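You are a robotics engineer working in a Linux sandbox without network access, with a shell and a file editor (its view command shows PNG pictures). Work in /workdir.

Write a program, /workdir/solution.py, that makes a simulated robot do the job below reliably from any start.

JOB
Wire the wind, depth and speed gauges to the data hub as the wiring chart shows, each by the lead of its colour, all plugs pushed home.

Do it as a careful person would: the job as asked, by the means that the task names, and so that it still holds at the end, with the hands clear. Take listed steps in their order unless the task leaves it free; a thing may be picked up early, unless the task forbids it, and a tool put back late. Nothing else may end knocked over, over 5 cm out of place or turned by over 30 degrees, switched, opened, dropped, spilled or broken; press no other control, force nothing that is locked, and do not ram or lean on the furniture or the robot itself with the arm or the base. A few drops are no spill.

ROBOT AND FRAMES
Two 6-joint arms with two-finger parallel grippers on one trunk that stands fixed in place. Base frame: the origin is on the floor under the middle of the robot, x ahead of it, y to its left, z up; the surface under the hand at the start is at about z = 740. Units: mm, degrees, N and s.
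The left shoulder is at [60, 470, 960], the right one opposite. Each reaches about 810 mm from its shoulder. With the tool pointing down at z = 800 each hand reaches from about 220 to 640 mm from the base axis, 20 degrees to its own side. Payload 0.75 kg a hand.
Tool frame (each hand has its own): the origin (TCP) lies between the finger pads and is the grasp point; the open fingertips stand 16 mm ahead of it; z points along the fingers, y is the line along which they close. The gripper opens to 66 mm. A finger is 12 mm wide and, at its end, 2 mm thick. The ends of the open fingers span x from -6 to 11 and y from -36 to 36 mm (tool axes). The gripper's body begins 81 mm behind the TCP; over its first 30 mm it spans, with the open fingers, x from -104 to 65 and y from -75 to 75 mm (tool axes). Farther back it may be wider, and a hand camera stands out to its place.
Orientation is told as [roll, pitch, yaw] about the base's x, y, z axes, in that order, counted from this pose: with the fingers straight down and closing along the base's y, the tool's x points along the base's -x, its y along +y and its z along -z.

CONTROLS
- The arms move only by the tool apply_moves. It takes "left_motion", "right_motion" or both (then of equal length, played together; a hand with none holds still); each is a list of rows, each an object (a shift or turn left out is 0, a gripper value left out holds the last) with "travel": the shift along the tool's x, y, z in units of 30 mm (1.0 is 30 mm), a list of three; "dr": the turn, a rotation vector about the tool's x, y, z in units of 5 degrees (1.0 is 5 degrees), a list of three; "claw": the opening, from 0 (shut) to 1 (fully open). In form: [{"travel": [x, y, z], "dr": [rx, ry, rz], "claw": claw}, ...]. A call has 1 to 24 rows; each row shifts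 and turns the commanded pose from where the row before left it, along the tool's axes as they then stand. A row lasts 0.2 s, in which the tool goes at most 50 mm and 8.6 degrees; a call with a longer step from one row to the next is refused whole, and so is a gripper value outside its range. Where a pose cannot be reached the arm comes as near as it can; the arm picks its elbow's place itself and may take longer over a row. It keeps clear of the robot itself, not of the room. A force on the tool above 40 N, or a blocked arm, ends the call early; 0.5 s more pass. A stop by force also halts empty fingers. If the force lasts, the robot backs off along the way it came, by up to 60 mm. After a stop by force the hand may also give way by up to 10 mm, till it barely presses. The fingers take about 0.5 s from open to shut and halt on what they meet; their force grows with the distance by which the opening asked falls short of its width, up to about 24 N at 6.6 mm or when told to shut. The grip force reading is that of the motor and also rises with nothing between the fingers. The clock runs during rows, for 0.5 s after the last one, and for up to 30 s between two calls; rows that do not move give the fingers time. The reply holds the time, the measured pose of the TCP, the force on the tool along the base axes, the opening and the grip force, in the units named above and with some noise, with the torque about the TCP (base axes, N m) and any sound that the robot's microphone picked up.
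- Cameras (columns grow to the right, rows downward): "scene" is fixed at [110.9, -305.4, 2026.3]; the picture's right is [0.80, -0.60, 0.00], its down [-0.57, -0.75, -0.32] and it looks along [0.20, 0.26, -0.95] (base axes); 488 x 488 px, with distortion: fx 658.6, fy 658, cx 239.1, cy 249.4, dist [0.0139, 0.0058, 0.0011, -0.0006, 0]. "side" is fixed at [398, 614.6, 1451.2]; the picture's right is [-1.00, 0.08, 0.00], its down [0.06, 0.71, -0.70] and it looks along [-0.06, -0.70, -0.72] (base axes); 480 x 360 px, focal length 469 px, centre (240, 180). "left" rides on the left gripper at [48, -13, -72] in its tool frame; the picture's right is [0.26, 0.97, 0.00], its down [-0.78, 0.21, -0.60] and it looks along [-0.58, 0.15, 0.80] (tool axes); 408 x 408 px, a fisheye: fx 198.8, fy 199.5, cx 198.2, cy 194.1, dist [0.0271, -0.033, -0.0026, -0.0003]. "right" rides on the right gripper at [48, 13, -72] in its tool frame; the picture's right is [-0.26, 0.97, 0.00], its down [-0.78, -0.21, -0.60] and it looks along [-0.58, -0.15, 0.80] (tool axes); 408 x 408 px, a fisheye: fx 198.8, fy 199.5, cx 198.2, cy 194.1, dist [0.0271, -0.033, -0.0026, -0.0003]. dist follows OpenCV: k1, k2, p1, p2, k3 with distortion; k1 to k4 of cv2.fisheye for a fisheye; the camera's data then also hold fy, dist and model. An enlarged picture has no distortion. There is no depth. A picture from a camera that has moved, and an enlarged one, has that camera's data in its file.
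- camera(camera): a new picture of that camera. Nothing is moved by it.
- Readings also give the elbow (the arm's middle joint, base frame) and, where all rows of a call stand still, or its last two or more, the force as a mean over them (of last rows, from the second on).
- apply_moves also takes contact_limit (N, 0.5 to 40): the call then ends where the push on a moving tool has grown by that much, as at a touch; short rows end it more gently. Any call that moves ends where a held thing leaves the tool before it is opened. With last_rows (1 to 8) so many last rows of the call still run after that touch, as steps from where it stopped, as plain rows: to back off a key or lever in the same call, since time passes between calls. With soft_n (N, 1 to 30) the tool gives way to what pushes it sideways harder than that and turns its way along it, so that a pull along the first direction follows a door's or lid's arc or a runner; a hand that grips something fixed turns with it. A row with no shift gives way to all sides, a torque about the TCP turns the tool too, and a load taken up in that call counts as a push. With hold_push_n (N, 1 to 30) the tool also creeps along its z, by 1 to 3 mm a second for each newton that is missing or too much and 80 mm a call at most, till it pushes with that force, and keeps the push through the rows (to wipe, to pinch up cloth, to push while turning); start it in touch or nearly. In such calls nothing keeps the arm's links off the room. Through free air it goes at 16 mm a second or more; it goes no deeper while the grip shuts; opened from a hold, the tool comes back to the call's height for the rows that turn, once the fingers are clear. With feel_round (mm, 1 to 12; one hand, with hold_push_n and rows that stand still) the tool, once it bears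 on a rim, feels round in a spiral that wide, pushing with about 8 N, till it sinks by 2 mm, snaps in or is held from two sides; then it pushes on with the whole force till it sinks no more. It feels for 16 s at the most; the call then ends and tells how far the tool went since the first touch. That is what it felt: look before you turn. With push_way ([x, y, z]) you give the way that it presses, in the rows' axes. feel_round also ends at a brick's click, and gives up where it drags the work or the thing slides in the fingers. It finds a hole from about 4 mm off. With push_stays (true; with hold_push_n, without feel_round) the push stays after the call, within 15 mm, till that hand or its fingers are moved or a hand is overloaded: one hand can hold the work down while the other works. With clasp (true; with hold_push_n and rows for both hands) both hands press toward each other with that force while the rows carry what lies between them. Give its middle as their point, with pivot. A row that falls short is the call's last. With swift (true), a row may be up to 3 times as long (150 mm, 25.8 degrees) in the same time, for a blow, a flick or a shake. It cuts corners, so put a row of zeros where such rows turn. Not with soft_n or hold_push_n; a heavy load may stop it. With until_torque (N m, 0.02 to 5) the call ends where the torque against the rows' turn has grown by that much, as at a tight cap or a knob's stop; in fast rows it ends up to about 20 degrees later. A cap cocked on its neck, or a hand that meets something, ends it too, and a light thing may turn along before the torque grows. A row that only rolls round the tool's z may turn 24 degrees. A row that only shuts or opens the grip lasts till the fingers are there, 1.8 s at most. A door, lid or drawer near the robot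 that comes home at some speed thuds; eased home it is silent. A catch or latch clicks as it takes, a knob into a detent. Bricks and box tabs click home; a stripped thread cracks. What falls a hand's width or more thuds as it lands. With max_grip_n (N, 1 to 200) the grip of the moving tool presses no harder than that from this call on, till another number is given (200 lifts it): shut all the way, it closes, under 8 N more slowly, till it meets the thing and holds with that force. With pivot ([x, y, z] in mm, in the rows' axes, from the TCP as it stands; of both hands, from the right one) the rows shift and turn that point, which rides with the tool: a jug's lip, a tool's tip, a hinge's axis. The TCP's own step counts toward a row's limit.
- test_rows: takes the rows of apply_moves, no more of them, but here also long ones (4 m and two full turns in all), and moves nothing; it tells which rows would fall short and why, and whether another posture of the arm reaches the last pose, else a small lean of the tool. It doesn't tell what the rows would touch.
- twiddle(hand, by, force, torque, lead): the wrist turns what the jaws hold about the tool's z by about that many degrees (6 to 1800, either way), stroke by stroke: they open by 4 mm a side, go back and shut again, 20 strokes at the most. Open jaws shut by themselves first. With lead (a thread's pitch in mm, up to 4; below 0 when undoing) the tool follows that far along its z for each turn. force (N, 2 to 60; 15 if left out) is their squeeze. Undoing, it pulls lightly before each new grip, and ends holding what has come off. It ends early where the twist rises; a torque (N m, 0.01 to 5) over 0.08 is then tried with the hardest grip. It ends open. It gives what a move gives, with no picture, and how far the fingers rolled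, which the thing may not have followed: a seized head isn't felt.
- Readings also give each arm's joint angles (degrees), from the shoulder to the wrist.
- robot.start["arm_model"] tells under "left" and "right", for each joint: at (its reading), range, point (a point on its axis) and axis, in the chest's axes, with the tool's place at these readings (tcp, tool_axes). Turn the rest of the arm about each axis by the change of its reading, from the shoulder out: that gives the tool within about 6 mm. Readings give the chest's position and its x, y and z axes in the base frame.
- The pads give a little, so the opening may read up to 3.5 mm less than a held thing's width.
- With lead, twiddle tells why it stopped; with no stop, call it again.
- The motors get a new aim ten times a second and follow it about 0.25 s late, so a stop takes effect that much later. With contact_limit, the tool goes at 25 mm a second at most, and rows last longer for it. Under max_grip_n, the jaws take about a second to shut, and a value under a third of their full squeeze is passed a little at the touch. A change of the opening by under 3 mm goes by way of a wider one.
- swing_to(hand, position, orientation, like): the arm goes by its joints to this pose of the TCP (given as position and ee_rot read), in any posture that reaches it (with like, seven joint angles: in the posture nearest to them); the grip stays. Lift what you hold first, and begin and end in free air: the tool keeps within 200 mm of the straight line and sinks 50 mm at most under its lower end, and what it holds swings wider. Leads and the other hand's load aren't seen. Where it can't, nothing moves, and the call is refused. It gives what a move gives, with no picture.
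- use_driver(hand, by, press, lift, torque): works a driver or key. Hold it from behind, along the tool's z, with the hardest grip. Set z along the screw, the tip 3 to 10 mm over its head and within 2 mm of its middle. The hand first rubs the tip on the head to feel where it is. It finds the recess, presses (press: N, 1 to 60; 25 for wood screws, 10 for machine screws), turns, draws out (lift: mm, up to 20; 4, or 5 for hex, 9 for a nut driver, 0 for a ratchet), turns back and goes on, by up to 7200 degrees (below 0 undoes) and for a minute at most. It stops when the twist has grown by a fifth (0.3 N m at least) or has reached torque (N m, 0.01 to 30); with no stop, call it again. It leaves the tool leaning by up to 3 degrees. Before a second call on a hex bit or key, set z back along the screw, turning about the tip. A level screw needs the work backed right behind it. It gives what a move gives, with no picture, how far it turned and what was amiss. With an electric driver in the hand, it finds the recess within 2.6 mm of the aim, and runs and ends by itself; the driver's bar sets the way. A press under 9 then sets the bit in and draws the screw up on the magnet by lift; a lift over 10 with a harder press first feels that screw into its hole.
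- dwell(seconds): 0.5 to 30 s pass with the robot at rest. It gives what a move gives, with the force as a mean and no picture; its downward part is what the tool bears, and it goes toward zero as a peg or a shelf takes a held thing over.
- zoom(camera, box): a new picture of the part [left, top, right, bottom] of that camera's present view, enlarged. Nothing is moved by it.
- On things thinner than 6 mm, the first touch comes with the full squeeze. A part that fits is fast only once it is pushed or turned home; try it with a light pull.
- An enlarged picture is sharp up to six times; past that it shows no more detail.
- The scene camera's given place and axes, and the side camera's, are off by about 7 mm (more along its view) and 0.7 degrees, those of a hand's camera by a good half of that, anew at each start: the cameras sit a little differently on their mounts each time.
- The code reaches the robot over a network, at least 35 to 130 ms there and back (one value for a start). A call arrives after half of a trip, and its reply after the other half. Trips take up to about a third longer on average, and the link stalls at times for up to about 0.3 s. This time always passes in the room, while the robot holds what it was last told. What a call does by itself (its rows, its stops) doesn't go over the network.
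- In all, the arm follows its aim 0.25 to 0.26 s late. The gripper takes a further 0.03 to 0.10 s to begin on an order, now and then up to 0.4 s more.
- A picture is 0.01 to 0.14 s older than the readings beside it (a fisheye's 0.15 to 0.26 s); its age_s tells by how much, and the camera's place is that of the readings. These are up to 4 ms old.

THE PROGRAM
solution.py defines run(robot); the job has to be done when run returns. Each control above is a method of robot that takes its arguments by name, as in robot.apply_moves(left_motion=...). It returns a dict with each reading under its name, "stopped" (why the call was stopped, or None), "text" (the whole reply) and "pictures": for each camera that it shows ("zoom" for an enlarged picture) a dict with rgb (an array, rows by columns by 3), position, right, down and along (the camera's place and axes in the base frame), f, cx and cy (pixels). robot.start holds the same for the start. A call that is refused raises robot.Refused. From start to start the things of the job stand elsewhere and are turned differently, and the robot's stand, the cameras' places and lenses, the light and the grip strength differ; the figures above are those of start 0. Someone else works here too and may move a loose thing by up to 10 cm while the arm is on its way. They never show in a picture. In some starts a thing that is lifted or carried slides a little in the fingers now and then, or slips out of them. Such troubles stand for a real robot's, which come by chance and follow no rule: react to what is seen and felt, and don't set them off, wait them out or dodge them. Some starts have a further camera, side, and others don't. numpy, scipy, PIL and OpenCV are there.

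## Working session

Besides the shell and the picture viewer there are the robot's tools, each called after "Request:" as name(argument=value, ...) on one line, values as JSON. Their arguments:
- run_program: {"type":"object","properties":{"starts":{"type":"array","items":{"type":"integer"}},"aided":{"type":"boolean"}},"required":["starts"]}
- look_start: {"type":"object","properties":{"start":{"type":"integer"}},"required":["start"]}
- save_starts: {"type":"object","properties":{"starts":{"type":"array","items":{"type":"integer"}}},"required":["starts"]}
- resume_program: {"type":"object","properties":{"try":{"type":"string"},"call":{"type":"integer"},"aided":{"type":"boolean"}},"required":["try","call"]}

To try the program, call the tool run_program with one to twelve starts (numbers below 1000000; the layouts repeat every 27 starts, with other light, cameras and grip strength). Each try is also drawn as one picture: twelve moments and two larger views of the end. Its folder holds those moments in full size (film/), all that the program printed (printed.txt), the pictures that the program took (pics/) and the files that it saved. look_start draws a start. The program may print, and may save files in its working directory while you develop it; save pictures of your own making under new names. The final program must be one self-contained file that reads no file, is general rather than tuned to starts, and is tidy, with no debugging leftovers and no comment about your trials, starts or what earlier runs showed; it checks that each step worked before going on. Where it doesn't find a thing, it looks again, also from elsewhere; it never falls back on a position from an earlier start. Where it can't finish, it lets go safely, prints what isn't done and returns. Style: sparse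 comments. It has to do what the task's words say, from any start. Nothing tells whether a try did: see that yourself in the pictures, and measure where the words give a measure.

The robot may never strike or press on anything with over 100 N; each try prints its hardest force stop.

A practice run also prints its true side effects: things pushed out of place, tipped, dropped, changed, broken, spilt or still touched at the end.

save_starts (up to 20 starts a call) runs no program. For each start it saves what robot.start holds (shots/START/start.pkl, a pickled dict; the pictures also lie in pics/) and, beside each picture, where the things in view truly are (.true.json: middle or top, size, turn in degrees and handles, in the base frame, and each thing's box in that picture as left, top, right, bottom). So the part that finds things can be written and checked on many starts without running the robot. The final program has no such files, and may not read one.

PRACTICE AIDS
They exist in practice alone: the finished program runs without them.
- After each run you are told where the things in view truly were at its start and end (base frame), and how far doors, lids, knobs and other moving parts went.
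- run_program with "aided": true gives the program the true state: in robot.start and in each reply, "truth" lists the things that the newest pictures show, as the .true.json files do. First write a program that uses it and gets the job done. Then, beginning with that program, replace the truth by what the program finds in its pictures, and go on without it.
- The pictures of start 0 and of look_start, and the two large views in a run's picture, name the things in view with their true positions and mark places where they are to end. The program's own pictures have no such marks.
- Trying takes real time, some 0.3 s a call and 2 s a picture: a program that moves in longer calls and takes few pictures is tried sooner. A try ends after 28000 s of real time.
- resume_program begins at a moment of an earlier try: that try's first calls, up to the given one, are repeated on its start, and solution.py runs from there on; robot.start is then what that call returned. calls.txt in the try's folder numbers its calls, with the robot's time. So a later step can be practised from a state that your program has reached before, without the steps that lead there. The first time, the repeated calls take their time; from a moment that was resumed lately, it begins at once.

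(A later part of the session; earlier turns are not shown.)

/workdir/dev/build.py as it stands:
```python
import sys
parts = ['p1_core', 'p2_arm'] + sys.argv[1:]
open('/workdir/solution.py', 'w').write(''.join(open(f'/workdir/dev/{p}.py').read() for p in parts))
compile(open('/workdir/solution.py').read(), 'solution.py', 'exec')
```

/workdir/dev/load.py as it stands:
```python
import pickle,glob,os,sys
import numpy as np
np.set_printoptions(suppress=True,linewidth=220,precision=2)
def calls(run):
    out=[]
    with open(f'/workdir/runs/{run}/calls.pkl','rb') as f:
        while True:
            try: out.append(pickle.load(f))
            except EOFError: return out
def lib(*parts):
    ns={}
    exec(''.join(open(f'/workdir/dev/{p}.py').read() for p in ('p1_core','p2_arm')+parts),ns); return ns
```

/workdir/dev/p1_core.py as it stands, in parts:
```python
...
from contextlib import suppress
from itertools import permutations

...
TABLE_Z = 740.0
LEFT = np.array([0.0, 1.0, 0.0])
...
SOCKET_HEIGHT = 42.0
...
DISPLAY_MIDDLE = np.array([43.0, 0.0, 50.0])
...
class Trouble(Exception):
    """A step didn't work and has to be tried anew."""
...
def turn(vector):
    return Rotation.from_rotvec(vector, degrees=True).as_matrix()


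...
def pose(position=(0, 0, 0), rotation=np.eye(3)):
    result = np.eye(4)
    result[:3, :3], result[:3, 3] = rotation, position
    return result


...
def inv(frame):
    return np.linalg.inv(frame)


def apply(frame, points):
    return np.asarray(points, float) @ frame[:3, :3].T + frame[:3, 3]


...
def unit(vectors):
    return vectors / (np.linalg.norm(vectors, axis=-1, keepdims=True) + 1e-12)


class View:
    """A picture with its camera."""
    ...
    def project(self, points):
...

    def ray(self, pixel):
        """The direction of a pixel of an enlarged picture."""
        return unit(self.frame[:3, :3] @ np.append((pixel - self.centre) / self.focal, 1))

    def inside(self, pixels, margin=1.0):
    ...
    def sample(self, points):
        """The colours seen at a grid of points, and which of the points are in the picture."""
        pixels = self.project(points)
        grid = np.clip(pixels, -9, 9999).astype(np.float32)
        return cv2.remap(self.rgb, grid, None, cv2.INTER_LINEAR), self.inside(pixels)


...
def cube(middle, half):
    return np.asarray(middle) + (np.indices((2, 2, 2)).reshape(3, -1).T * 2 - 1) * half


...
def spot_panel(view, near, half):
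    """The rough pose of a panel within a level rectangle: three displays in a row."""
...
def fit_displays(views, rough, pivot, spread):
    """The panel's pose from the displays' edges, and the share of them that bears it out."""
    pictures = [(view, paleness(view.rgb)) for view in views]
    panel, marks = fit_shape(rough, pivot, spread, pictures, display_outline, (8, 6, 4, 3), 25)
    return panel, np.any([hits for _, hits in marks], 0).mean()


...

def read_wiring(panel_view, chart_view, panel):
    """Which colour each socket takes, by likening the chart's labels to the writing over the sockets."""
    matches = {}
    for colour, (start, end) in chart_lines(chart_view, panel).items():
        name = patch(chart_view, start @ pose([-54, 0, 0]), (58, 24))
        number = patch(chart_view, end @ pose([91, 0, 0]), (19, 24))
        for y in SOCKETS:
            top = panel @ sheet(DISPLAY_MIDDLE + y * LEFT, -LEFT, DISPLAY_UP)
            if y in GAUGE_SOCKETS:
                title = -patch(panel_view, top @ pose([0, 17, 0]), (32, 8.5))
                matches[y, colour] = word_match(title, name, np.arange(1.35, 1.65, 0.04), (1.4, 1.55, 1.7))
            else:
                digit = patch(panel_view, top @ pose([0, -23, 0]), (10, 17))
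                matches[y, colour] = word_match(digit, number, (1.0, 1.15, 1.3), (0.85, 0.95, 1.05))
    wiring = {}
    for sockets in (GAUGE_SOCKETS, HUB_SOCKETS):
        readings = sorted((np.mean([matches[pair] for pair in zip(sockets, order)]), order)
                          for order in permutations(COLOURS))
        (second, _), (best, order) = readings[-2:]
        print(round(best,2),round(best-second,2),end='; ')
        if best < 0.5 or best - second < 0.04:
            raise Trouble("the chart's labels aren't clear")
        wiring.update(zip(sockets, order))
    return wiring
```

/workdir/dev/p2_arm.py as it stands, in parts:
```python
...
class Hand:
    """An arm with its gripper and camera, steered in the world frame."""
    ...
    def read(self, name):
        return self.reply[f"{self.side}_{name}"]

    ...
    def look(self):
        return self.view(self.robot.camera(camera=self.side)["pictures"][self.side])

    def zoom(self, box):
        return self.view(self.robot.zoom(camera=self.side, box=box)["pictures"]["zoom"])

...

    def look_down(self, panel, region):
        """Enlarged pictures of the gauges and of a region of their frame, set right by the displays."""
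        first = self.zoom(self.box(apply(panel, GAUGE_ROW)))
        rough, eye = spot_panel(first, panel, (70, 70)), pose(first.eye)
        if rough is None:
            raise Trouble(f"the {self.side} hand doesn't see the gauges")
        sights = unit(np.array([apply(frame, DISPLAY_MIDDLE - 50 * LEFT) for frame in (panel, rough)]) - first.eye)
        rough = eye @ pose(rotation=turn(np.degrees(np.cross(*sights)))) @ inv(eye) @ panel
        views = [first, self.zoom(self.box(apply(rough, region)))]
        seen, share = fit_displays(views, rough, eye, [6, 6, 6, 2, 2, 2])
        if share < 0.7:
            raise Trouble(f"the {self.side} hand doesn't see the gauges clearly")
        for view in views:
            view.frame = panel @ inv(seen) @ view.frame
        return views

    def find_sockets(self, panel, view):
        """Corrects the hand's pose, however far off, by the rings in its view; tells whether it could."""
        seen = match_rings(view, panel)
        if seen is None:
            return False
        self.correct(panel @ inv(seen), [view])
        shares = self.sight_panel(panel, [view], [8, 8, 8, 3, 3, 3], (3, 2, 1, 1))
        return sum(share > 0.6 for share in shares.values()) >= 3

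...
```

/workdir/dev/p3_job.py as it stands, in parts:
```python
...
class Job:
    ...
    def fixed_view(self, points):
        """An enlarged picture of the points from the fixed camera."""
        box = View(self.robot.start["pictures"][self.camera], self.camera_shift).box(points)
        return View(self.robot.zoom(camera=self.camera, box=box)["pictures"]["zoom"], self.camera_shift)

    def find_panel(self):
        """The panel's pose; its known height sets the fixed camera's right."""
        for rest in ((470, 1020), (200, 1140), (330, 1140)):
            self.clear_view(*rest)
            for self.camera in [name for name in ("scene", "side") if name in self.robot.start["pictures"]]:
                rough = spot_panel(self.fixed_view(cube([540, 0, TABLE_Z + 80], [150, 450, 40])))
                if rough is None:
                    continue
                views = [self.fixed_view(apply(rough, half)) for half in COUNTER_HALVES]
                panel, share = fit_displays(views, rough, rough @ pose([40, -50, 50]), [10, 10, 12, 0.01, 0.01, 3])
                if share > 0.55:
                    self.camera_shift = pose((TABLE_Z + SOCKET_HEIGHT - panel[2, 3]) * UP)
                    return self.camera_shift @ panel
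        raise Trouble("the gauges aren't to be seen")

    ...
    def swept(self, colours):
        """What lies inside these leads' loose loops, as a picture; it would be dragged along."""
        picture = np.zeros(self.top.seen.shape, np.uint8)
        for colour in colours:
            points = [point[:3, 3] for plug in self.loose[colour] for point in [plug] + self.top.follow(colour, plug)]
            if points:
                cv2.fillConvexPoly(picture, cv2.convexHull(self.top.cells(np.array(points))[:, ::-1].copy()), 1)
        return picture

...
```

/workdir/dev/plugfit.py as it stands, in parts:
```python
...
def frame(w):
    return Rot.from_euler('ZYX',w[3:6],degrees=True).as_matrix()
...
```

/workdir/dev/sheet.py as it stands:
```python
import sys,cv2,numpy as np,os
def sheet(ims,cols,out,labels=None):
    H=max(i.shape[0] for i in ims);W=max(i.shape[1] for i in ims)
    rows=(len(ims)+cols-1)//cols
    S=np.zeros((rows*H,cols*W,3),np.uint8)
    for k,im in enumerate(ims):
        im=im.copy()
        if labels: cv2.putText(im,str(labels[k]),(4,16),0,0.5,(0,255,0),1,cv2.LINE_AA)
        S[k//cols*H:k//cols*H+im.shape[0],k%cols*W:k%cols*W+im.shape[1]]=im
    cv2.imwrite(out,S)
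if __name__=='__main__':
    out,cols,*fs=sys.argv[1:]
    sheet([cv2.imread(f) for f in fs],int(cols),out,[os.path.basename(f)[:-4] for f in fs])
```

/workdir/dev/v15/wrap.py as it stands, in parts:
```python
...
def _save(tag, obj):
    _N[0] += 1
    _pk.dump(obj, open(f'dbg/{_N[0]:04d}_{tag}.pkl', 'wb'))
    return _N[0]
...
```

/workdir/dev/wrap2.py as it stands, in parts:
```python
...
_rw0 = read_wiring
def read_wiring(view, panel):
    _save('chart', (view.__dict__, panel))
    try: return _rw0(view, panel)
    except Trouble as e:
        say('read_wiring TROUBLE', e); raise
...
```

```bash
cd /workdir; cat > tmp/z1.py <<'E'
import sys; sys.path.insert(0,'dev')
from load import *
L=lib('p3_job'); globals().update(L)
seen=set()
for run in ['024_start14','024_start113','015_start0']:
    c=calls(run)
    lens={n:kw for n,kw,r in c if 0}
    for n,kw,r in c:
        if n=='camera': lens[kw['camera']]=r['pictures'][kw['camera']]
    k=0
    for n,kw,r in c:
        if n=='zoom' and kw['camera'] in('left','right') and tuple(kw['box']) not in seen and k<14:
            k+=1
            seen.add(tuple(kw['box']))
            z=r['pictures']['zoom']; b=kw['box']
            print(run,kw['camera'],b,'side',b[2]-b[0],'f',round(z['f'],1),z['rgb'].shape,round(z['cx'],1),round(z['cy'],1),'ideal',round(199*408/(b[2]-b[0])))
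E
python3 tmp/z1.py
```

```text
024_start14 left [107, 71, 291, 255] side 184 f 351.8 (408, 408, 3) 201.7 280.3 ideal 441
024_start14 right [106, 71, 289, 253] side 183 f 354.3 (408, 408, 3) 205.7 283.0 ideal 444
024_start113 left [105, 73, 289, 257] side 184 f 353.9 (408, 408, 3) 207.1 275.8 ideal 441
024_start113 right [106, 75, 287, 255] side 181 f 363.0 (408, 408, 3) 208.4 276.6 ideal 449
024_start113 right [94, 0, 390, 295] side 296 f 95.1 (408, 408, 3) 203.8 203.8 ideal 274
024_start113 left [119, 0, 319, 200] side 200 f 143.9 (408, 408, 3) 99.2 308.4 ideal 406
024_start113 left [97, 0, 325, 227] side 228 f 95.1 (408, 408, 3) 203.8 203.8 ideal 356
015_start0 left [107, 72, 290, 256] side 183 f 355.3 (408, 408, 3) 203.0 278.4 ideal 444
015_start0 right [108, 73, 289, 254] side 181 f 360.9 (408, 408, 3) 203.1 280.0 ideal 449
015_start0 right [134, 73, 254, 193] side 120 f 570.8 (408, 408, 3) 219.1 410.8 ideal 677
015_start0 right [129, 65, 248, 183] side 119 f 555.3 (408, 408, 3) 238.9 438.7 ideal 682
015_start0 right [141, 123, 256, 238] side 115 f 657.8 (408, 408, 3) 202.7 253.9 ideal 706
015_start0 right [143, 123, 254, 235] side 111 f 682.6 (408, 408, 3) 202.7 261.2 ideal 731
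015_start0 right [148, 123, 247, 223] side 99 f 770.5 (408, 408, 3) 206.9 292.5 ideal 820
015_start0 left [147, 44, 276, 173] side 129 f 454.9 (408, 408, 3) 159.7 456.3 ideal 629
015_start0 left [138, 102, 264, 228] side 126 f 578.8 (408, 408, 3) 194.1 301.7 ideal 644
015_start0 left [135, 101, 260, 227] side 125 f 582.7 (408, 408, 3) 206.1 305.2 ideal 650
015_start0 left [146, 101, 256, 211] side 110 f 667.1 (408, 408, 3) 192.8 347.1 ideal 738
015_start0 left [150, 56, 277, 182] side 127 f 495.1 (408, 408, 3) 151.6 438.0 ideal 639
015_start0 left [148, 46, 276, 174] side 128 f 463.2 (408, 408, 3) 158.0 454.7 ideal 634
015_start0 left [132, 102, 266, 236] side 134 f 541.2 (408, 408, 3) 201.1 283.9 ideal 606
```

```bash
cd /workdir; python3 - <<'E'
import re
def sub(path, a, b, n=1):
    s=open(path).read(); assert s.count(a)>=1,(path,a); 
    if n==1: assert s.count(a)==1,(path,a,s.count(a))
    open(path,'w').write(s.replace(a,b))
P1,P2,P3='dev/p1_core.py','dev/p2_arm.py','dev/p3_job.py'
sub(P1,'''    def ray(self, pixel):
        """The direction of a pixel of an enlarged picture."""
        return unit(self.frame[:3, :3] @ np.append((pixel - self.centre) / self.focal, 1))
''','''    def ray(self, pixels):
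        """The directions of pixels of a fisheye's or an enlarged picture."""
        flat = (pixels - self.centre) / self.focal
        if self.fisheye:
            flat = cv2.fisheye.undistortPoints(flat.reshape(-1, 1, 2), np.eye(3), self.dist).reshape(flat.shape)
        return unit(np.insert(flat, 2, 1, axis=-1) @ self.frame[:3, :3].T)
''')
sub(P1,'from itertools import permutations','from itertools import permutations, product')
sub(P1,'def read_wiring(panel_view, chart_view, panel):','def read_wiring(view, panel):')
s=open(P1).read().replace('chart_view','view').replace('panel_view','view'); open(P1,'w').write(s)
sub(P1,"        print(round(best,2),round(best-second,2),end='; ')\n","")
s=open(P2).read()
a=s.index('    def look_down(self'); b=s.index('    def find_sockets')
s=s[:a]+'''    def panorama(self, points):
        """The camera's picture at three times its size, made sharp round the points tile by tile."""
        view = self.look()
        tile = np.array(view.rgb.shape[1::-1]) // 4
        tiles = np.clip(view.project(points) // tile, 0, 3).astype(int)
        view.rgb = cv2.resize(view.rgb, None, fx=3, fy=3)
        view.focal, view.centre = 3 * view.focal, 3 * view.centre + 1
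        for corner in product(*map(range, tiles.min(0), tiles.max(0) + 1)) * tile:
            pixels = 3 * corner + np.indices(3 * tile).T
            colours, seen = self.zoom([*corner.tolist(), *(corner + tile).tolist()]).sample(view.eye + view.ray(pixels))
            view.rgb[tuple(pixels[seen].T[::-1])] = colours[seen]
        return view

    def look_down(self, panel, region):
        """A sharp picture of a region of the panel's frame, set right by the displays in it."""
        view = self.panorama(apply(panel, region))
        rough, eye = spot_panel(view, panel, (70, 70)), pose(view.eye)
        if rough is None:
            raise Trouble(f"the {self.side} hand doesn't see the gauges")
        sights = unit(np.array([apply(frame, DISPLAY_MIDDLE - 50 * LEFT) for frame in (panel, rough)]) - view.eye)
        rough = eye @ pose(rotation=turn(np.degrees(np.cross(*sights)))) @ inv(eye) @ panel
        seen, share = fit_displays([view], rough, eye, [6, 6, 6, 2, 2, 2])
        if share < 0.7:
            raise Trouble(f"the {self.side} hand doesn't see the gauges clearly")
        view.frame = panel @ inv(seen) @ view.frame
        return view

'''+s[b:]
s=s.replace("for corner in product(*map(range, tiles.min(0), tiles.max(0) + 1)) * tile:","for corner in list(product(*map(range, tiles.min(0), tiles.max(0) + 1))) * tile:")
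open(P2,'w').write(s)
sub(P3,"rough = spot_panel(self.fixed_view(cube([540, 0, TABLE_Z + 80], [150, 450, 40])))",
 "view = self.fixed_view(cube([540, 0, TABLE_Z + 80], [150, 450, 40]))\n                rough = spot_panel(view, pose([500, 50, TABLE_Z + SOCKET_HEIGHT]), (140, 240))")
sub(P3,"if share > 0.55:","if share > 0.7:")
sub(P3,"np.zeros(self.top.seen.shape, np.uint8)","np.zeros(self.top.source.shape, np.uint8)")
sub('dev/wrap2.py',"_save('chart', (view.__dict__, panel))","_save('chart', (view.__dict__, panel))")
E
grep -n "top.seen\|GAUGE_ROW" dev/p*.py dev/wrap*.py
python3 - <<'E'
import pickle,glob,collections
c=collections.Counter()
for f in glob.glob('/workdir/shots/*/start.pkl'):
    s=pickle.load(open(f,'rb'))
    for k,p in s['pictures'].items(): c[k,p['rgb'].shape,p.get('model'),round(p['f'],-1)]+=1
for k in sorted(c,key=str): print(k,c[k])
E
```

```text
('left', (408, 408, 3), 'fisheye', 200.0) 187
('right', (408, 408, 3), 'fisheye', 200.0) 187
('scene', (488, 488, 3), 'radial', 190.0) 1
('scene', (488, 488, 3), 'radial', 230.0) 1
('scene', (488, 488, 3), 'radial', 240.0) 1
('scene', (488, 488, 3), 'radial', 260.0) 1
('scene', (488, 488, 3), 'radial', 460.0) 5
('scene', (488, 488, 3), 'radial', 470.0) 28
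('scene', (488, 488, 3), 'radial', 480.0) 41
('scene', (488, 488, 3), 'radial', 490.0) 16
('scene', (488, 488, 3), 'radial', 500.0) 15
('scene', (488, 488, 3), 'radial', 510.0) 11
('scene', (488, 488, 3), 'radial', 520.0) 6
('scene', (488, 488, 3), 'radial', 530.0) 4
('scene', (488, 488, 3), 'radial', 550.0) 5
('scene', (488, 488, 3), 'radial', 560.0) 4
('scene', (488, 488, 3), 'radial', 570.0) 2
('scene', (488, 488, 3), 'radial', 580.0) 2
('scene', (488, 488, 3), 'radial', 590.0) 1
('scene', (488, 488, 3), 'radial', 600.0) 1
('scene', (488, 488, 3), 'radial', 660.0) 42
('side', (360, 480, 3), None, 360.0) 1
('side', (360, 480, 3), None, 370.0) 2
('side', (360, 480, 3), None, 390.0) 1
('side', (360, 480, 3), None, 400.0) 1
('side', (360, 480, 3), None, 410.0) 9
('side', (360, 480, 3), None, 420.0) 2
('side', (360, 480, 3), None, 430.0) 6
('side', (360, 480, 3), None, 440.0) 15
('side', (360, 480, 3), None, 450.0) 12
('side', (360, 480, 3), None, 460.0) 18
('side', (360, 480, 3), None, 470.0) 18
('side', (360, 480, 3), None, 480.0) 11
('side', (360, 480, 3), None, 490.0) 91
```

```bash
cd /workdir; python3 dev/build.py p3_job wrap wrap2 short; cat > tmp/z2.py <<'E'
import sys; sys.path.insert(0,'dev')
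from load import *
import time
L=lib('p3_job'); globals().update(L)
# offline check of panorama with a fake zoom made from the whole picture
c=calls('015_start0')
data=[r['pictures']['left'] for n,kw,r in c if n=='camera' and kw['camera']=='left'][0]
class H: pass
h=H(); h.look=lambda: View(data)
def zoom(box):
    print(box,[type(b) for b in box][0]); return View(data)
h.zoom=zoom
v0=View(data); t=time.time()
v=Hand.panorama(h, v0.eye+v0.ray(np.array([[120.,20],[310,190]])))
print(time.time()-t, np.abs(v.rgb.astype(int)-cv2.resize(v0.rgb,None,fx=3,fy=3)).mean())
E
python3 tmp/z2.py
```

```text
[102, 0, 204, 102] <class 'int'>
[102, 102, 204, 204] <class 'int'>
[204, 0, 306, 102] <class 'int'>
[204, 102, 306, 204] <class 'int'>
[306, 0, 408, 102] <class 'int'>
[306, 102, 408, 204] <class 'int'>
0.11432981491088867 0.03952739865009185
```

Request:
run_program(starts=[113,117,162,248,14,23])

```text
start 113: the program ran to its end; ended at 106 s after 96 calls; force stops 0; side effects: none; picture: runs/025_start113/film.png
truly, at the start (base frame, mm): yellow lead middle [311.0, 181.0, 743.0]; yellow plug middle [430.0, 210.0, 748.0], turned -99.0 degrees; yellow plug middle [414.0, 115.0, 748.0], turned -99.0 degrees; red lead middle [349.0, -86.0, 743.0]; red plug middle [418.0, 15.0, 748.0], turned -58.0 degrees; red plug middle [470.0, -66.0, 748.0], turned -58.0 degrees; blue lead middle [282.0, -164.0, 744.0]; blue plug middle [380.0, -87.0, 748.0], turned -71.0 degrees; blue plug middle [402.0, -179.0, 748.0], turned -76.0 degrees; scrap tray middle [320.0, 335.0, 752.0], turned -90.0 degrees; new filter element middle [500.0, 328.0, 776.0], turned -90.0 degrees
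truly, at the end (base frame, mm): yellow lead middle [311.0, 181.0, 743.0]; yellow plug middle [430.0, 210.0, 748.0], turned -99.0 degrees; yellow plug middle [414.0, 115.0, 748.0], turned -99.0 degrees; red lead middle [349.0, -86.0, 743.0]; red plug middle [418.0, 15.0, 748.0], turned -58.0 degrees; red plug middle [470.0, -66.0, 748.0], turned -58.0 degrees; blue lead middle [282.0, -164.0, 744.0]; blue plug middle [380.0, -87.0, 748.0], turned -71.0 degrees; blue plug middle [402.0, -179.0, 748.0], turned -76.0 degrees; tee bolt middle [419.0, 557.0, 807.0], turned -140.0 degrees; clogged filter element middle [305.0, 535.0, 776.0], turned -90.0 degrees; red t-shirt middle [365.0, -409.0, 767.0], its own corners (two of the hem, then the upper outer ends) [[393.0, -422.0, 746.0], [404.0, -399.0, 746.0], [354.0, -317.0, 745.0], [458.0, -485.0, 745.0]], the middle of its top edge [351.0, -453.0, 745.0], 25% lying open; scrap tray middle [320.0, 335.0, 752.0], turned -90.0 degrees; washing basket middle [488.0, -398.0, 765.0], turned -90.0 degrees; new filter element middle [500.0, 328.0, 776.0], turned -90.0 degrees; yellow t-shirt middle [593.0, -392.0, 778.0], its own corners (two of the hem, then the upper outer ends) [[610.0, -370.0, 745.0], [602.0, -421.0, 746.0], [630.0, -474.0, 745.0], [543.0, -344.0, 745.0]], the middle of its top edge [596.0, -421.0, 811.0], 18% lying open
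Not done: the yellow lead isn't home in the hub.
Not done: the yellow lead isn't home in its gauge.
Not done: the blue lead isn't home in the hub.
Not done: the blue lead isn't home in its gauge.
Not done: the red lead isn't home in the hub.
Not done: the red lead isn't home in its gauge.
calls 96 troubles 5

start 117: the program ran to its end; ended at 110 s after 92 calls; force stops 0; side effects: none; picture: runs/025_start117/film.png
truly, at the start (base frame, mm): yellow lead middle [279.0, 244.0, 743.0]; yellow plug middle [402.0, 241.0, 748.0], turned -115.0 degrees; yellow plug middle [361.0, 153.0, 748.0], turned -115.0 degrees; red lead middle [320.0, -40.0, 743.0]; red plug middle [386.0, 64.0, 748.0], turned -55.0 degrees; red plug middle [441.0, -15.0, 748.0], turned -55.0 degrees; blue lead middle [310.0, -170.0, 743.0]; blue plug middle [392.0, -80.0, 748.0], turned -65.0 degrees; blue plug middle [434.0, -166.0, 748.0], turned -64.0 degrees; new filter element middle [500.0, 378.0, 776.0], turned -90.0 degrees; scrap tray middle [320.0, 385.0, 752.0], turned -90.0 degrees; tee bolt middle [419.0, 607.0, 807.0], turned -140.0 degrees; clogged filter element middle [305.0, 585.0, 776.0], turned -90.0 degrees; red t-shirt middle [365.0, -359.0, 767.0], its own corners (two of the hem, then the upper outer ends) [[393.0, -372.0, 746.0], [404.0, -349.0, 746.0], [354.0, -267.0, 745.0], [458.0, -435.0, 745.0]], the middle of its top edge [351.0, -403.0, 745.0], 26% lying open; leaflet middle [714.0, 540.0, 873.0], turned -90.0 degrees; wiring chart middle [734.0, 35.0, 873.0], turned -90.0 degrees
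truly, at the end (base frame, mm): yellow lead middle [279.0, 244.0, 743.0]; yellow plug middle [402.0, 241.0, 748.0], turned -115.0 degrees; yellow plug middle [361.0, 153.0, 748.0], turned -115.0 degrees; red lead middle [320.0, -40.0, 743.0]; red plug middle [386.0, 64.0, 748.0], turned -55.0 degrees; red plug middle [441.0, -15.0, 748.0], turned -55.0 degrees; blue lead middle [310.0, -170.0, 743.0]; blue plug middle [392.0, -80.0, 748.0], turned -65.0 degrees; blue plug middle [434.0, -166.0, 748.0], turned -64.0 degrees; tee bolt middle [419.0, 607.0, 807.0], turned -140.0 degrees; clogged filter element middle [305.0, 585.0, 776.0], turned -90.0 degrees; red t-shirt middle [365.0, -359.0, 767.0], its own corners (two of the hem, then the upper outer ends) [[393.0, -372.0, 746.0], [404.0, -349.0, 746.0], [354.0, -267.0, 745.0], [458.0, -435.0, 745.0]], the middle of its top edge [351.0, -403.0, 745.0], 26% lying open; scrap tray middle [320.0, 385.0, 752.0], turned -90.0 degrees; new filter element middle [500.0, 378.0, 776.0], turned -90.0 degrees; washing basket middle [488.0, -348.0, 765.0], turned -90.0 degrees; yellow t-shirt middle [593.0, -342.0, 778.0], its own corners (two of the hem, then the upper outer ends) [[610.0, -320.0, 745.0], [602.0, -371.0, 746.0], [630.0, -424.0, 745.0], [543.0, -294.0, 745.0]], the middle of its top edge [596.0, -371.0, 811.0], 18% lying open
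Not done: the yellow lead isn't home in the hub.
Not done: the yellow lead isn't home in its gauge.
Not done: the blue lead isn't home in the hub.
Not done: the blue lead isn't home in its gauge.
Not done: the red lead isn't home in the hub.
Not done: the red lead isn't home in its gauge.
calls 92 troubles 6

start 162: the program ran to its end; ended at 97 s after 83 calls; force stops 0; side effects: none; picture: runs/025_start162/film.png
truly, at the start (base frame, mm): yellow lead middle [297.0, 165.0, 744.0]; yellow plug middle [406.0, 237.0, 748.0], turned -74.0 degrees; yellow plug middle [409.0, 141.0, 748.0], turned -77.0 degrees; red lead middle [295.0, 62.0, 744.0]; red plug middle [407.0, 59.0, 748.0], turned -118.0 degrees; red plug middle [386.0, -33.0, 748.0], turned -118.0 degrees; blue lead middle [332.0, -235.0, 743.0]; blue plug middle [412.0, -157.0, 748.0], turned -58.0 degrees; blue plug middle [462.0, -238.0, 748.0], turned -58.0 degrees; scrap tray middle [320.0, 335.0, 752.0], turned -90.0 degrees; new filter element middle [500.0, 328.0, 776.0], turned -90.0 degrees; red t-shirt middle [365.0, -409.0, 767.0], its own corners (two of the hem, then the upper outer ends) [[393.0, -422.0, 746.0], [404.0, -399.0, 746.0], [354.0, -317.0, 745.0], [458.0, -485.0, 745.0]], the middle of its top edge [351.0, -453.0, 745.0], 25% lying open; washing basket middle [488.0, -398.0, 765.0], turned -90.0 degrees; yellow t-shirt middle [593.0, -392.0, 778.0], its own corners (two of the hem, then the upper outer ends) [[610.0, -370.0, 745.0], [602.0, -421.0, 746.0], [630.0, -474.0, 745.0], [543.0, -344.0, 745.0]], the middle of its top edge [596.0, -421.0, 811.0], 18% lying open; wiring chart middle [728.0, 18.0, 873.0], turned -88.0 degrees
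truly, at the end (base frame, mm): yellow lead middle [297.0, 165.0, 744.0]; yellow plug middle [406.0, 237.0, 748.0], turned -74.0 degrees; yellow plug middle [409.0, 141.0, 748.0], turned -77.0 degrees; red lead middle [295.0, 62.0, 744.0]; red plug middle [407.0, 59.0, 748.0], turned -118.0 degrees; red plug middle [386.0, -33.0, 748.0], turned -118.0 degrees; blue lead middle [332.0, -235.0, 743.0]; blue plug middle [412.0, -157.0, 748.0], turned -58.0 degrees; blue plug middle [462.0, -238.0, 748.0], turned -58.0 degrees; tee bolt middle [419.0, 557.0, 807.0], turned -140.0 degrees; clogged filter element middle [305.0, 535.0, 776.0], turned -90.0 degrees; red t-shirt middle [365.0, -409.0, 767.0], its own corners (two of the hem, then the upper outer ends) [[393.0, -422.0, 746.0], [404.0, -399.0, 746.0], [354.0, -317.0, 745.0], [458.0, -485.0, 745.0]], the middle of its top edge [351.0, -453.0, 745.0], 25% lying open; scrap tray middle [320.0, 335.0, 752.0], turned -90.0 degrees; washing basket middle [488.0, -398.0, 765.0], turned -90.0 degrees; new filter element middle [500.0, 328.0, 776.0], turned -90.0 degrees; filter lid middle [520.0, 662.0, 776.0], turned -90.0 degrees
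Not done: the yellow lead isn't home in the hub.
Not done: the yellow lead isn't home in its gauge.
Not done: the blue lead isn't home in the hub.
Not done: the blue lead isn't home in its gauge.
Not done: the red lead isn't home in the hub.
Not done: the red lead isn't home in its gauge.
calls 83 troubles 6

start 248: the program ran to its end; ended at 100 s after 85 calls; force stops 0; side effects: none; picture: runs/025_start248/film.png
truly, at the start (base frame, mm): yellow lead middle [311.0, 181.0, 743.0]; yellow plug middle [430.0, 210.0, 748.0], turned -99.0 degrees; yellow plug middle [414.0, 115.0, 748.0], turned -99.0 degrees; red lead middle [349.0, -86.0, 743.0]; red plug middle [418.0, 16.0, 748.0], turned -58.0 degrees; red plug middle [470.0, -66.0, 748.0], turned -58.0 degrees; blue lead middle [282.0, -164.0, 744.0]; blue plug middle [380.0, -87.0, 748.0], turned -71.0 degrees; blue plug middle [402.0, -179.0, 748.0], turned -76.0 degrees; scrap tray middle [320.0, 335.0, 752.0], turned -90.0 degrees; red t-shirt middle [365.0, -409.0, 767.0], its own corners (two of the hem, then the upper outer ends) [[393.0, -422.0, 746.0], [404.0, -399.0, 746.0], [354.0, -317.0, 745.0], [458.0, -484.0, 745.0]], the middle of its top edge [351.0, -452.0, 745.0], 25% lying open; new filter element middle [500.0, 328.0, 776.0], turned -90.0 degrees; washing basket middle [488.0, -398.0, 765.0], turned -90.0 degrees; yellow t-shirt middle [593.0, -391.0, 778.0], its own corners (two of the hem, then the upper outer ends) [[610.0, -369.0, 745.0], [602.0, -421.0, 746.0], [630.0, -474.0, 745.0], [543.0, -344.0, 745.0]], the middle of its top edge [596.0, -421.0, 811.0], 18% lying open; wiring chart middle [717.0, -10.0, 873.0], turned -91.0 degrees
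truly, at the end (base frame, mm): yellow lead middle [311.0, 181.0, 743.0]; yellow plug middle [430.0, 210.0, 748.0], turned -99.0 degrees; yellow plug middle [414.0, 115.0, 748.0], turned -99.0 degrees; red lead middle [349.0, -86.0, 743.0]; red plug middle [418.0, 16.0, 748.0], turned -58.0 degrees; red plug middle [470.0, -66.0, 748.0], turned -58.0 degrees; blue lead middle [282.0, -164.0, 744.0]; blue plug middle [380.0, -87.0, 748.0], turned -71.0 degrees; blue plug middle [402.0, -179.0, 748.0], turned -76.0 degrees; tee bolt middle [419.0, 558.0, 807.0], turned -140.0 degrees; red t-shirt middle [365.0, -409.0, 767.0], its own corners (two of the hem, then the upper outer ends) [[393.0, -422.0, 746.0], [404.0, -399.0, 746.0], [354.0, -317.0, 745.0], [458.0, -484.0, 745.0]], the middle of its top edge [351.0, -452.0, 745.0], 25% lying open; clogged filter element middle [305.0, 535.0, 776.0], turned -90.0 degrees; scrap tray middle [320.0, 335.0, 752.0], turned -90.0 degrees; washing basket middle [488.0, -398.0, 765.0], turned -90.0 degrees; new filter element middle [500.0, 328.0, 776.0], turned -90.0 degrees; yellow t-shirt middle [593.0, -391.0, 778.0], its own corners (two of the hem, then the upper outer ends) [[610.0, -369.0, 745.0], [602.0, -421.0, 746.0], [630.0, -474.0, 745.0], [543.0, -344.0, 745.0]], the middle of its top edge [596.0, -421.0, 811.0], 18% lying open
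Not done: the yellow lead isn't home in the hub.
Not done: the yellow lead isn't home in its gauge.
Not done: the blue lead isn't home in the hub.
Not done: the blue lead isn't home in its gauge.
Not done: the red lead isn't home in the hub.
Not done: the red lead isn't home in its gauge.
calls 85 troubles 6

start 14: the program ran to its end; ended at 106 s after 96 calls; force stops 0; side effects: none; picture: runs/025_start14/film.png
truly, at the start (base frame, mm): yellow lead middle [300.0, 192.0, 743.0]; yellow plug middle [419.0, 222.0, 748.0], turned -99.0 degrees; yellow plug middle [404.0, 127.0, 748.0], turned -99.0 degrees; red lead middle [292.0, 28.0, 743.0]; red plug middle [412.0, 56.0, 748.0], turned -100.0 degrees; red plug middle [395.0, -39.0, 748.0], turned -100.0 degrees; blue lead middle [266.0, -185.0, 743.0]; blue plug middle [351.0, -97.0, 748.0], turned -67.0 degrees; blue plug middle [388.0, -185.0, 748.0], turned -67.0 degrees; scrap tray middle [320.0, 335.0, 752.0], turned -90.0 degrees; new filter element middle [500.0, 328.0, 776.0], turned -90.0 degrees; red t-shirt middle [365.0, -409.0, 767.0], its own corners (two of the hem, then the upper outer ends) [[393.0, -422.0, 746.0], [404.0, -399.0, 746.0], [354.0, -317.0, 745.0], [458.0, -485.0, 745.0]], the middle of its top edge [351.0, -453.0, 745.0], 25% lying open; washing basket middle [488.0, -398.0, 765.0], turned -90.0 degrees; yellow t-shirt middle [593.0, -392.0, 778.0], its own corners (two of the hem, then the upper outer ends) [[610.0, -370.0, 745.0], [602.0, -421.0, 746.0], [630.0, -474.0, 745.0], [543.0, -344.0, 745.0]], the middle of its top edge [596.0, -421.0, 811.0], 18% lying open
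truly, at the end (base frame, mm): yellow lead middle [300.0, 192.0, 743.0]; yellow plug middle [419.0, 222.0, 748.0], turned -99.0 degrees; yellow plug middle [404.0, 127.0, 748.0], turned -99.0 degrees; red lead middle [292.0, 28.0, 743.0]; red plug middle [412.0, 56.0, 748.0], turned -100.0 degrees; red plug middle [395.0, -39.0, 748.0], turned -100.0 degrees; blue lead middle [266.0, -185.0, 743.0]; blue plug middle [351.0, -97.0, 748.0], turned -67.0 degrees; blue plug middle [388.0, -185.0, 748.0], turned -67.0 degrees; tee bolt middle [419.0, 557.0, 807.0], turned -140.0 degrees; clogged filter element middle [305.0, 535.0, 776.0], turned -90.0 degrees; red t-shirt middle [365.0, -409.0, 767.0], its own corners (two of the hem, then the upper outer ends) [[393.0, -422.0, 746.0], [404.0, -399.0, 746.0], [354.0, -317.0, 745.0], [458.0, -485.0, 745.0]], the middle of its top edge [351.0, -453.0, 745.0], 25% lying open; scrap tray middle [320.0, 335.0, 752.0], turned -90.0 degrees; washing basket middle [488.0, -398.0, 765.0], turned -90.0 degrees; new filter element middle [500.0, 328.0, 776.0], turned -90.0 degrees; filter lid middle [520.0, 662.0, 776.0], turned -90.0 degrees
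Not done: the yellow lead isn't home in the hub.
Not done: the yellow lead isn't home in its gauge.
Not done: the blue lead isn't home in the hub.
Not done: the blue lead isn't home in its gauge.
Not done: the red lead isn't home in the hub.
Not done: the red lead isn't home in its gauge.
calls 96 troubles 6

start 23: the program ran to its end; ended at 97 s after 85 calls; force stops 0; side effects: none; picture: runs/025_start23/film.png
truly, at the start (base frame, mm): yellow lead middle [308.0, 131.0, 743.0]; yellow plug middle [391.0, 221.0, 748.0], turned -65.0 degrees; yellow plug middle [431.0, 134.0, 748.0], turned -65.0 degrees; red lead middle [357.0, -22.0, 743.0]; red plug middle [461.0, 43.0, 748.0], turned -81.0 degrees; red plug middle [476.0, -52.0, 748.0], turned -81.0 degrees; blue lead middle [328.0, -185.0, 743.0]; blue plug middle [403.0, -87.0, 748.0], turned -61.0 degrees; blue plug middle [451.0, -171.0, 748.0], turned -60.0 degrees; new filter element middle [500.0, 328.0, 776.0], turned -90.0 degrees; scrap tray middle [320.0, 335.0, 752.0], turned -90.0 degrees; red t-shirt middle [365.0, -409.0, 767.0], its own corners (two of the hem, then the upper outer ends) [[393.0, -422.0, 746.0], [404.0, -399.0, 746.0], [354.0, -317.0, 745.0], [458.0, -485.0, 745.0]], the middle of its top edge [351.0, -453.0, 745.0], 25% lying open; tee bolt middle [419.0, 557.0, 807.0], turned -140.0 degrees; washing basket middle [488.0, -398.0, 765.0], turned -90.0 degrees; clogged filter element middle [305.0, 535.0, 776.0], turned -90.0 degrees; wiring chart middle [720.0, -22.0, 873.0], turned -89.0 degrees
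truly, at the end (base frame, mm): yellow lead middle [308.0, 131.0, 743.0]; yellow plug middle [391.0, 221.0, 748.0], turned -65.0 degrees; yellow plug middle [431.0, 134.0, 748.0], turned -65.0 degrees; red lead middle [357.0, -22.0, 743.0]; red plug middle [461.0, 43.0, 748.0], turned -81.0 degrees; red plug middle [476.0, -52.0, 748.0], turned -81.0 degrees; blue lead middle [328.0, -185.0, 743.0]; blue plug middle [403.0, -87.0, 748.0], turned -61.0 degrees; blue plug middle [451.0, -171.0, 748.0], turned -60.0 degrees; tee bolt middle [419.0, 557.0, 807.0], turned -140.0 degrees; clogged filter element middle [305.0, 535.0, 776.0], turned -90.0 degrees; red t-shirt middle [365.0, -409.0, 767.0], its own corners (two of the hem, then the upper outer ends) [[393.0, -422.0, 746.0], [404.0, -399.0, 746.0], [354.0, -317.0, 745.0], [458.0, -485.0, 745.0]], the middle of its top edge [351.0, -453.0, 745.0], 25% lying open; scrap tray middle [320.0, 335.0, 752.0], turned -90.0 degrees; washing basket middle [488.0, -398.0, 765.0], turned -90.0 degrees; new filter element middle [500.0, 328.0, 776.0], turned -90.0 degrees; filter lid middle [520.0, 662.0, 776.0], turned -90.0 degrees
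Not done: the yellow lead isn't home in the hub.
Not done: the yellow lead isn't home in its gauge.
Not done: the blue lead isn't home in the hub.
Not done: the blue lead isn't home in its gauge.
Not done: the red lead isn't home in the hub.
Not done: the red lead isn't home in its gauge.
calls 85 troubles 3
```

```bash
cd /workdir; for s in 113 14 23; do echo == $s; cut -c1-200 runs/025_start$s/log.txt; done; ls runs/025_start14/dbg
```

```text
== 113
[  5    8]    displays 1.0 [532.   56.2 776.2] r[-0.  0.  1.]
[  5    8] find_panel [532.   56.2 782. ] r[-0.  0.  1.]
[ 12   17] find_fingertips left True [-11.3  -2.7   9.3]
[ 14   20] find_sockets left True shift [ 6.3 15.8 -6.9] tilt [-2.8  1.6  7.1]
[ 14   20] prepare 
[ 22   33] find_fingertips right True [-10.5  -2.4   6.6]
[ 24   36] find_sockets right True shift [ 8.4  0.7 -4. ] tilt [-1.5 -0.4  1.3]
[ 24   36] prepare 
[ 33   46]    displays 0.28 [556.9  75.5 799.3] r[ 1.4 -3.8  4.1]
[ 33   46] look_down TROUBLE the left hand doesn't see the gauges clearly
[ 34   51] chart the left hand doesn't see the gauges clearly
[ 42   56]    displays 0.81 [532.1  59.8 783.1] r[-0.1 -0.4  1.1]
[ 42   56] look_down right eye [ 229.   -71.9 1089.9] was [ 228.3  -68.3 1088.4]
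[ 43   61] True
[ 53   66]    displays 0.1 [499.8 111.8 758.6] r[5.7 5.9 7.3]
[ 53   66] look_down TROUBLE the left hand doesn't see the gauges clearly
[ 54   71] chart the left hand doesn't see the gauges clearly
[ 64   76]    displays 0.67 [528.9  59.1 784.1] r[-0.  -0.1  1.4]
[ 64   76] look_down TROUBLE the right hand doesn't see the gauges clearly
[ 65   81] chart the right hand doesn't see the gauges clearly
[ 73   85]    displays 0.33 [543.2  75.7 795.7] r[ 1.8 -2.   1.8]
[ 73   85] look_down TROUBLE the left hand doesn't see the gauges clearly
[ 74   90] over the left hand doesn't see the gauges clearly
[ 84   93]    displays 0.7 [553.8  76.8 796.6] r[-0.2 -2.3  3.7]
[ 84   93] look_down left eye [ 215.1  197.3 1144.9] was [ 216.9  203.4 1145.5]
[ 95  101] look_down TROUBLE the right hand doesn't see the gauges
[ 96  106] over the right hand doesn't see the gauges
[ 96  106] END
== 14
[  5    7]    displays 1.0 [523.4  53.3 787.2] r[0.  0.  0.1]
[  5    7] find_panel [523.4  53.3 782. ] r[0.  0.  0.1]
[ 12   16] find_fingertips left True [ 1.1  1.1 -5.9]
[ 14   19] find_sockets left True shift [-2.  -9.5  2. ] tilt [ 2.1 -2.7 -3.4]
[ 14   19] prepare 
[ 22   32] find_fingertips right True [-8.3 -3.1  0.9]
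[ 24   35] find_sockets right True shift [-6.1  8.2 -0.3] tilt [ 0.1 -1.4  0.1]
[ 24   35] prepare 
[ 33   44]    displays 0.44 [541.7  47.3 782.4] r[ 1.1 -1.6 -1.3]
[ 33   44] look_down TROUBLE the left hand doesn't see the gauges clearly
[ 34   49] chart the left hand doesn't see the gauges clearly
[ 42   54]    displays 0.1 [491.5  62.7 754.3] r[-0.2  5.1  2. ]
[ 42   54] look_down TROUBLE the right hand doesn't see the gauges clearly
[ 43   59] chart the right hand doesn't see the gauges clearly
[ 51   63]    displays 0.44 [530.   55.  784.4] r[ 1.9 -0.8 -0.7]
[ 51   63] look_down TROUBLE the left hand doesn't see the gauges clearly
[ 52   68] chart the left hand doesn't see the gauges clearly
[ 62   73]    displays 0.23 [548.8  36.2 790.3] r[-0.8 -3.  -3.2]
[ 62   73] look_down TROUBLE the right hand doesn't see the gauges clearly
[ 63   78] chart the right hand doesn't see the gauges clearly
[ 65   78] take_stock b:(-138,-237 h23)(-175,-150 h23) r:(-115,5 h-7)(-131,-90 h-7) y:(-108,170 h-7)(-122,75 h-7) seated {} eyes [1738.2 1738.2] all True
[ 73   86]    displays 0.65 [510.5  39.6 771.4] r[ 1.1  1.  -2.8]
[ 73   86] look_down TROUBLE the left hand doesn't see the gauges clearly
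[ 74   90] over the left hand doesn't see the gauges clearly
[ 84   94]    displays 1.0 [508.7  32.6 778. ] r[-0.1  0.6 -2.9]
[ 84   94] look_down left eye [ 191.3  213.1 1152.6] was [ 189.7  210.2 1151.6]
[ 95  102] look_down TROUBLE the right hand doesn't see the gauges
[ 96  106] over the right hand doesn't see the gauges
[ 96  106] END
== 23
[  5    7]    displays 1.0 [537.1  49.4 768.9] r[-0.   0.   0.4]
[  5    7] find_panel [537.1  49.4 782. ] r[-0.   0.   0.4]
[ 12   16] find_fingertips left True [ -0.2   0.8 -11. ]
[ 14   19] find_sockets left True shift [11.2  2.6 -3.1] tilt [-1.6  0.6  3.9]
[ 14   19] prepare 
[ 22   32] find_fingertips right True [-3.6 -3.  -4.4]
[ 24   35] find_sockets right True shift [11.8 -5.4 -3.7] tilt [ 2.4 -0.  -3.5]
[ 24   35] prepare 
[ 33   44]    displays 0.74 [538.3  55.3 789.8] r[ 0.3 -0.9  1.1]
[ 33   44] look_down left eye [ 213.9   65.6 1089.3] was [ 211.2   65.9 1092.5]
[ 34   49] True
[ 42   54]    displays 0.99 [541.   43.4 782.5] r[-0.8 -0.3 -0.4]
[ 42   54] look_down right eye [ 218.2  -74.9 1093.4] was [ 218.8  -72.7 1093.1]
[ 43   58] True
[ 51   63]    displays 0.31 [546.   50.9 796.9] r[-0.5 -3.   0.7]
[ 51   63] look_down TROUBLE the left hand doesn't see the gauges clearly
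[ 52   68] chart the left hand doesn't see the gauges clearly
[ 62   73]    displays 0.73 [539.8  42.  781. ] r[-1.1 -0.2 -0.7]
[ 62   73] look_down right eye [ 260.1  -75.5 1045.4] was [ 259.9  -72.5 1045.2]
[ 63   78] read_wiring TROUBLE the yellow line on the chart isn't to be seen
[ 63   78] chart the yellow line on the chart isn't to be seen
[ 65   78] take_stock b:(-75,-224 h30)(-122,-140 h30) r:(-49,-105 h8)(-64,-10 h8) y:(-94,81 h23)(-132,169 h23) seated {} eyes [1766.7 1766.7] all True
[ 73   86]    displays 0.57 [548.9  53.  790. ] r[-0.5 -1.2  1.3]
[ 73   86] look_down TROUBLE the left hand doesn't see the gauges clearly
[ 74   90] over the left hand doesn't see the gauges clearly
[ 84   94] look_down TROUBLE the left hand doesn't see the gauges
[ 85   97] over the left hand doesn't see the gauges
[ 85   97] END
0008_over.pkl
005_001_display0.jpg
005_001_display1.jpg
014_002_panel0.jpg
024_003_panel0.jpg
033_004_display0.jpg
042_005_display0.jpg
051_006_display0.jpg
062_007_display0.jpg
073_015_display0.jpg
084_016_display0.jpg
top065.png
```

```bash
cd /workdir; python3 - <<'E'
import cv2,sys
sys.path.insert(0,'dev')
from sheet import sheet
fs=['033_004','042_005','073_015','084_016']
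ims=[cv2.resize(cv2.imread(f'runs/025_start14/dbg/{f}_display0.jpg'),(800,800),interpolation=cv2.INTER_AREA) for f in fs]
sheet(ims,2,'tmp/s.png',fs)
E
```

```text
(no output)
```

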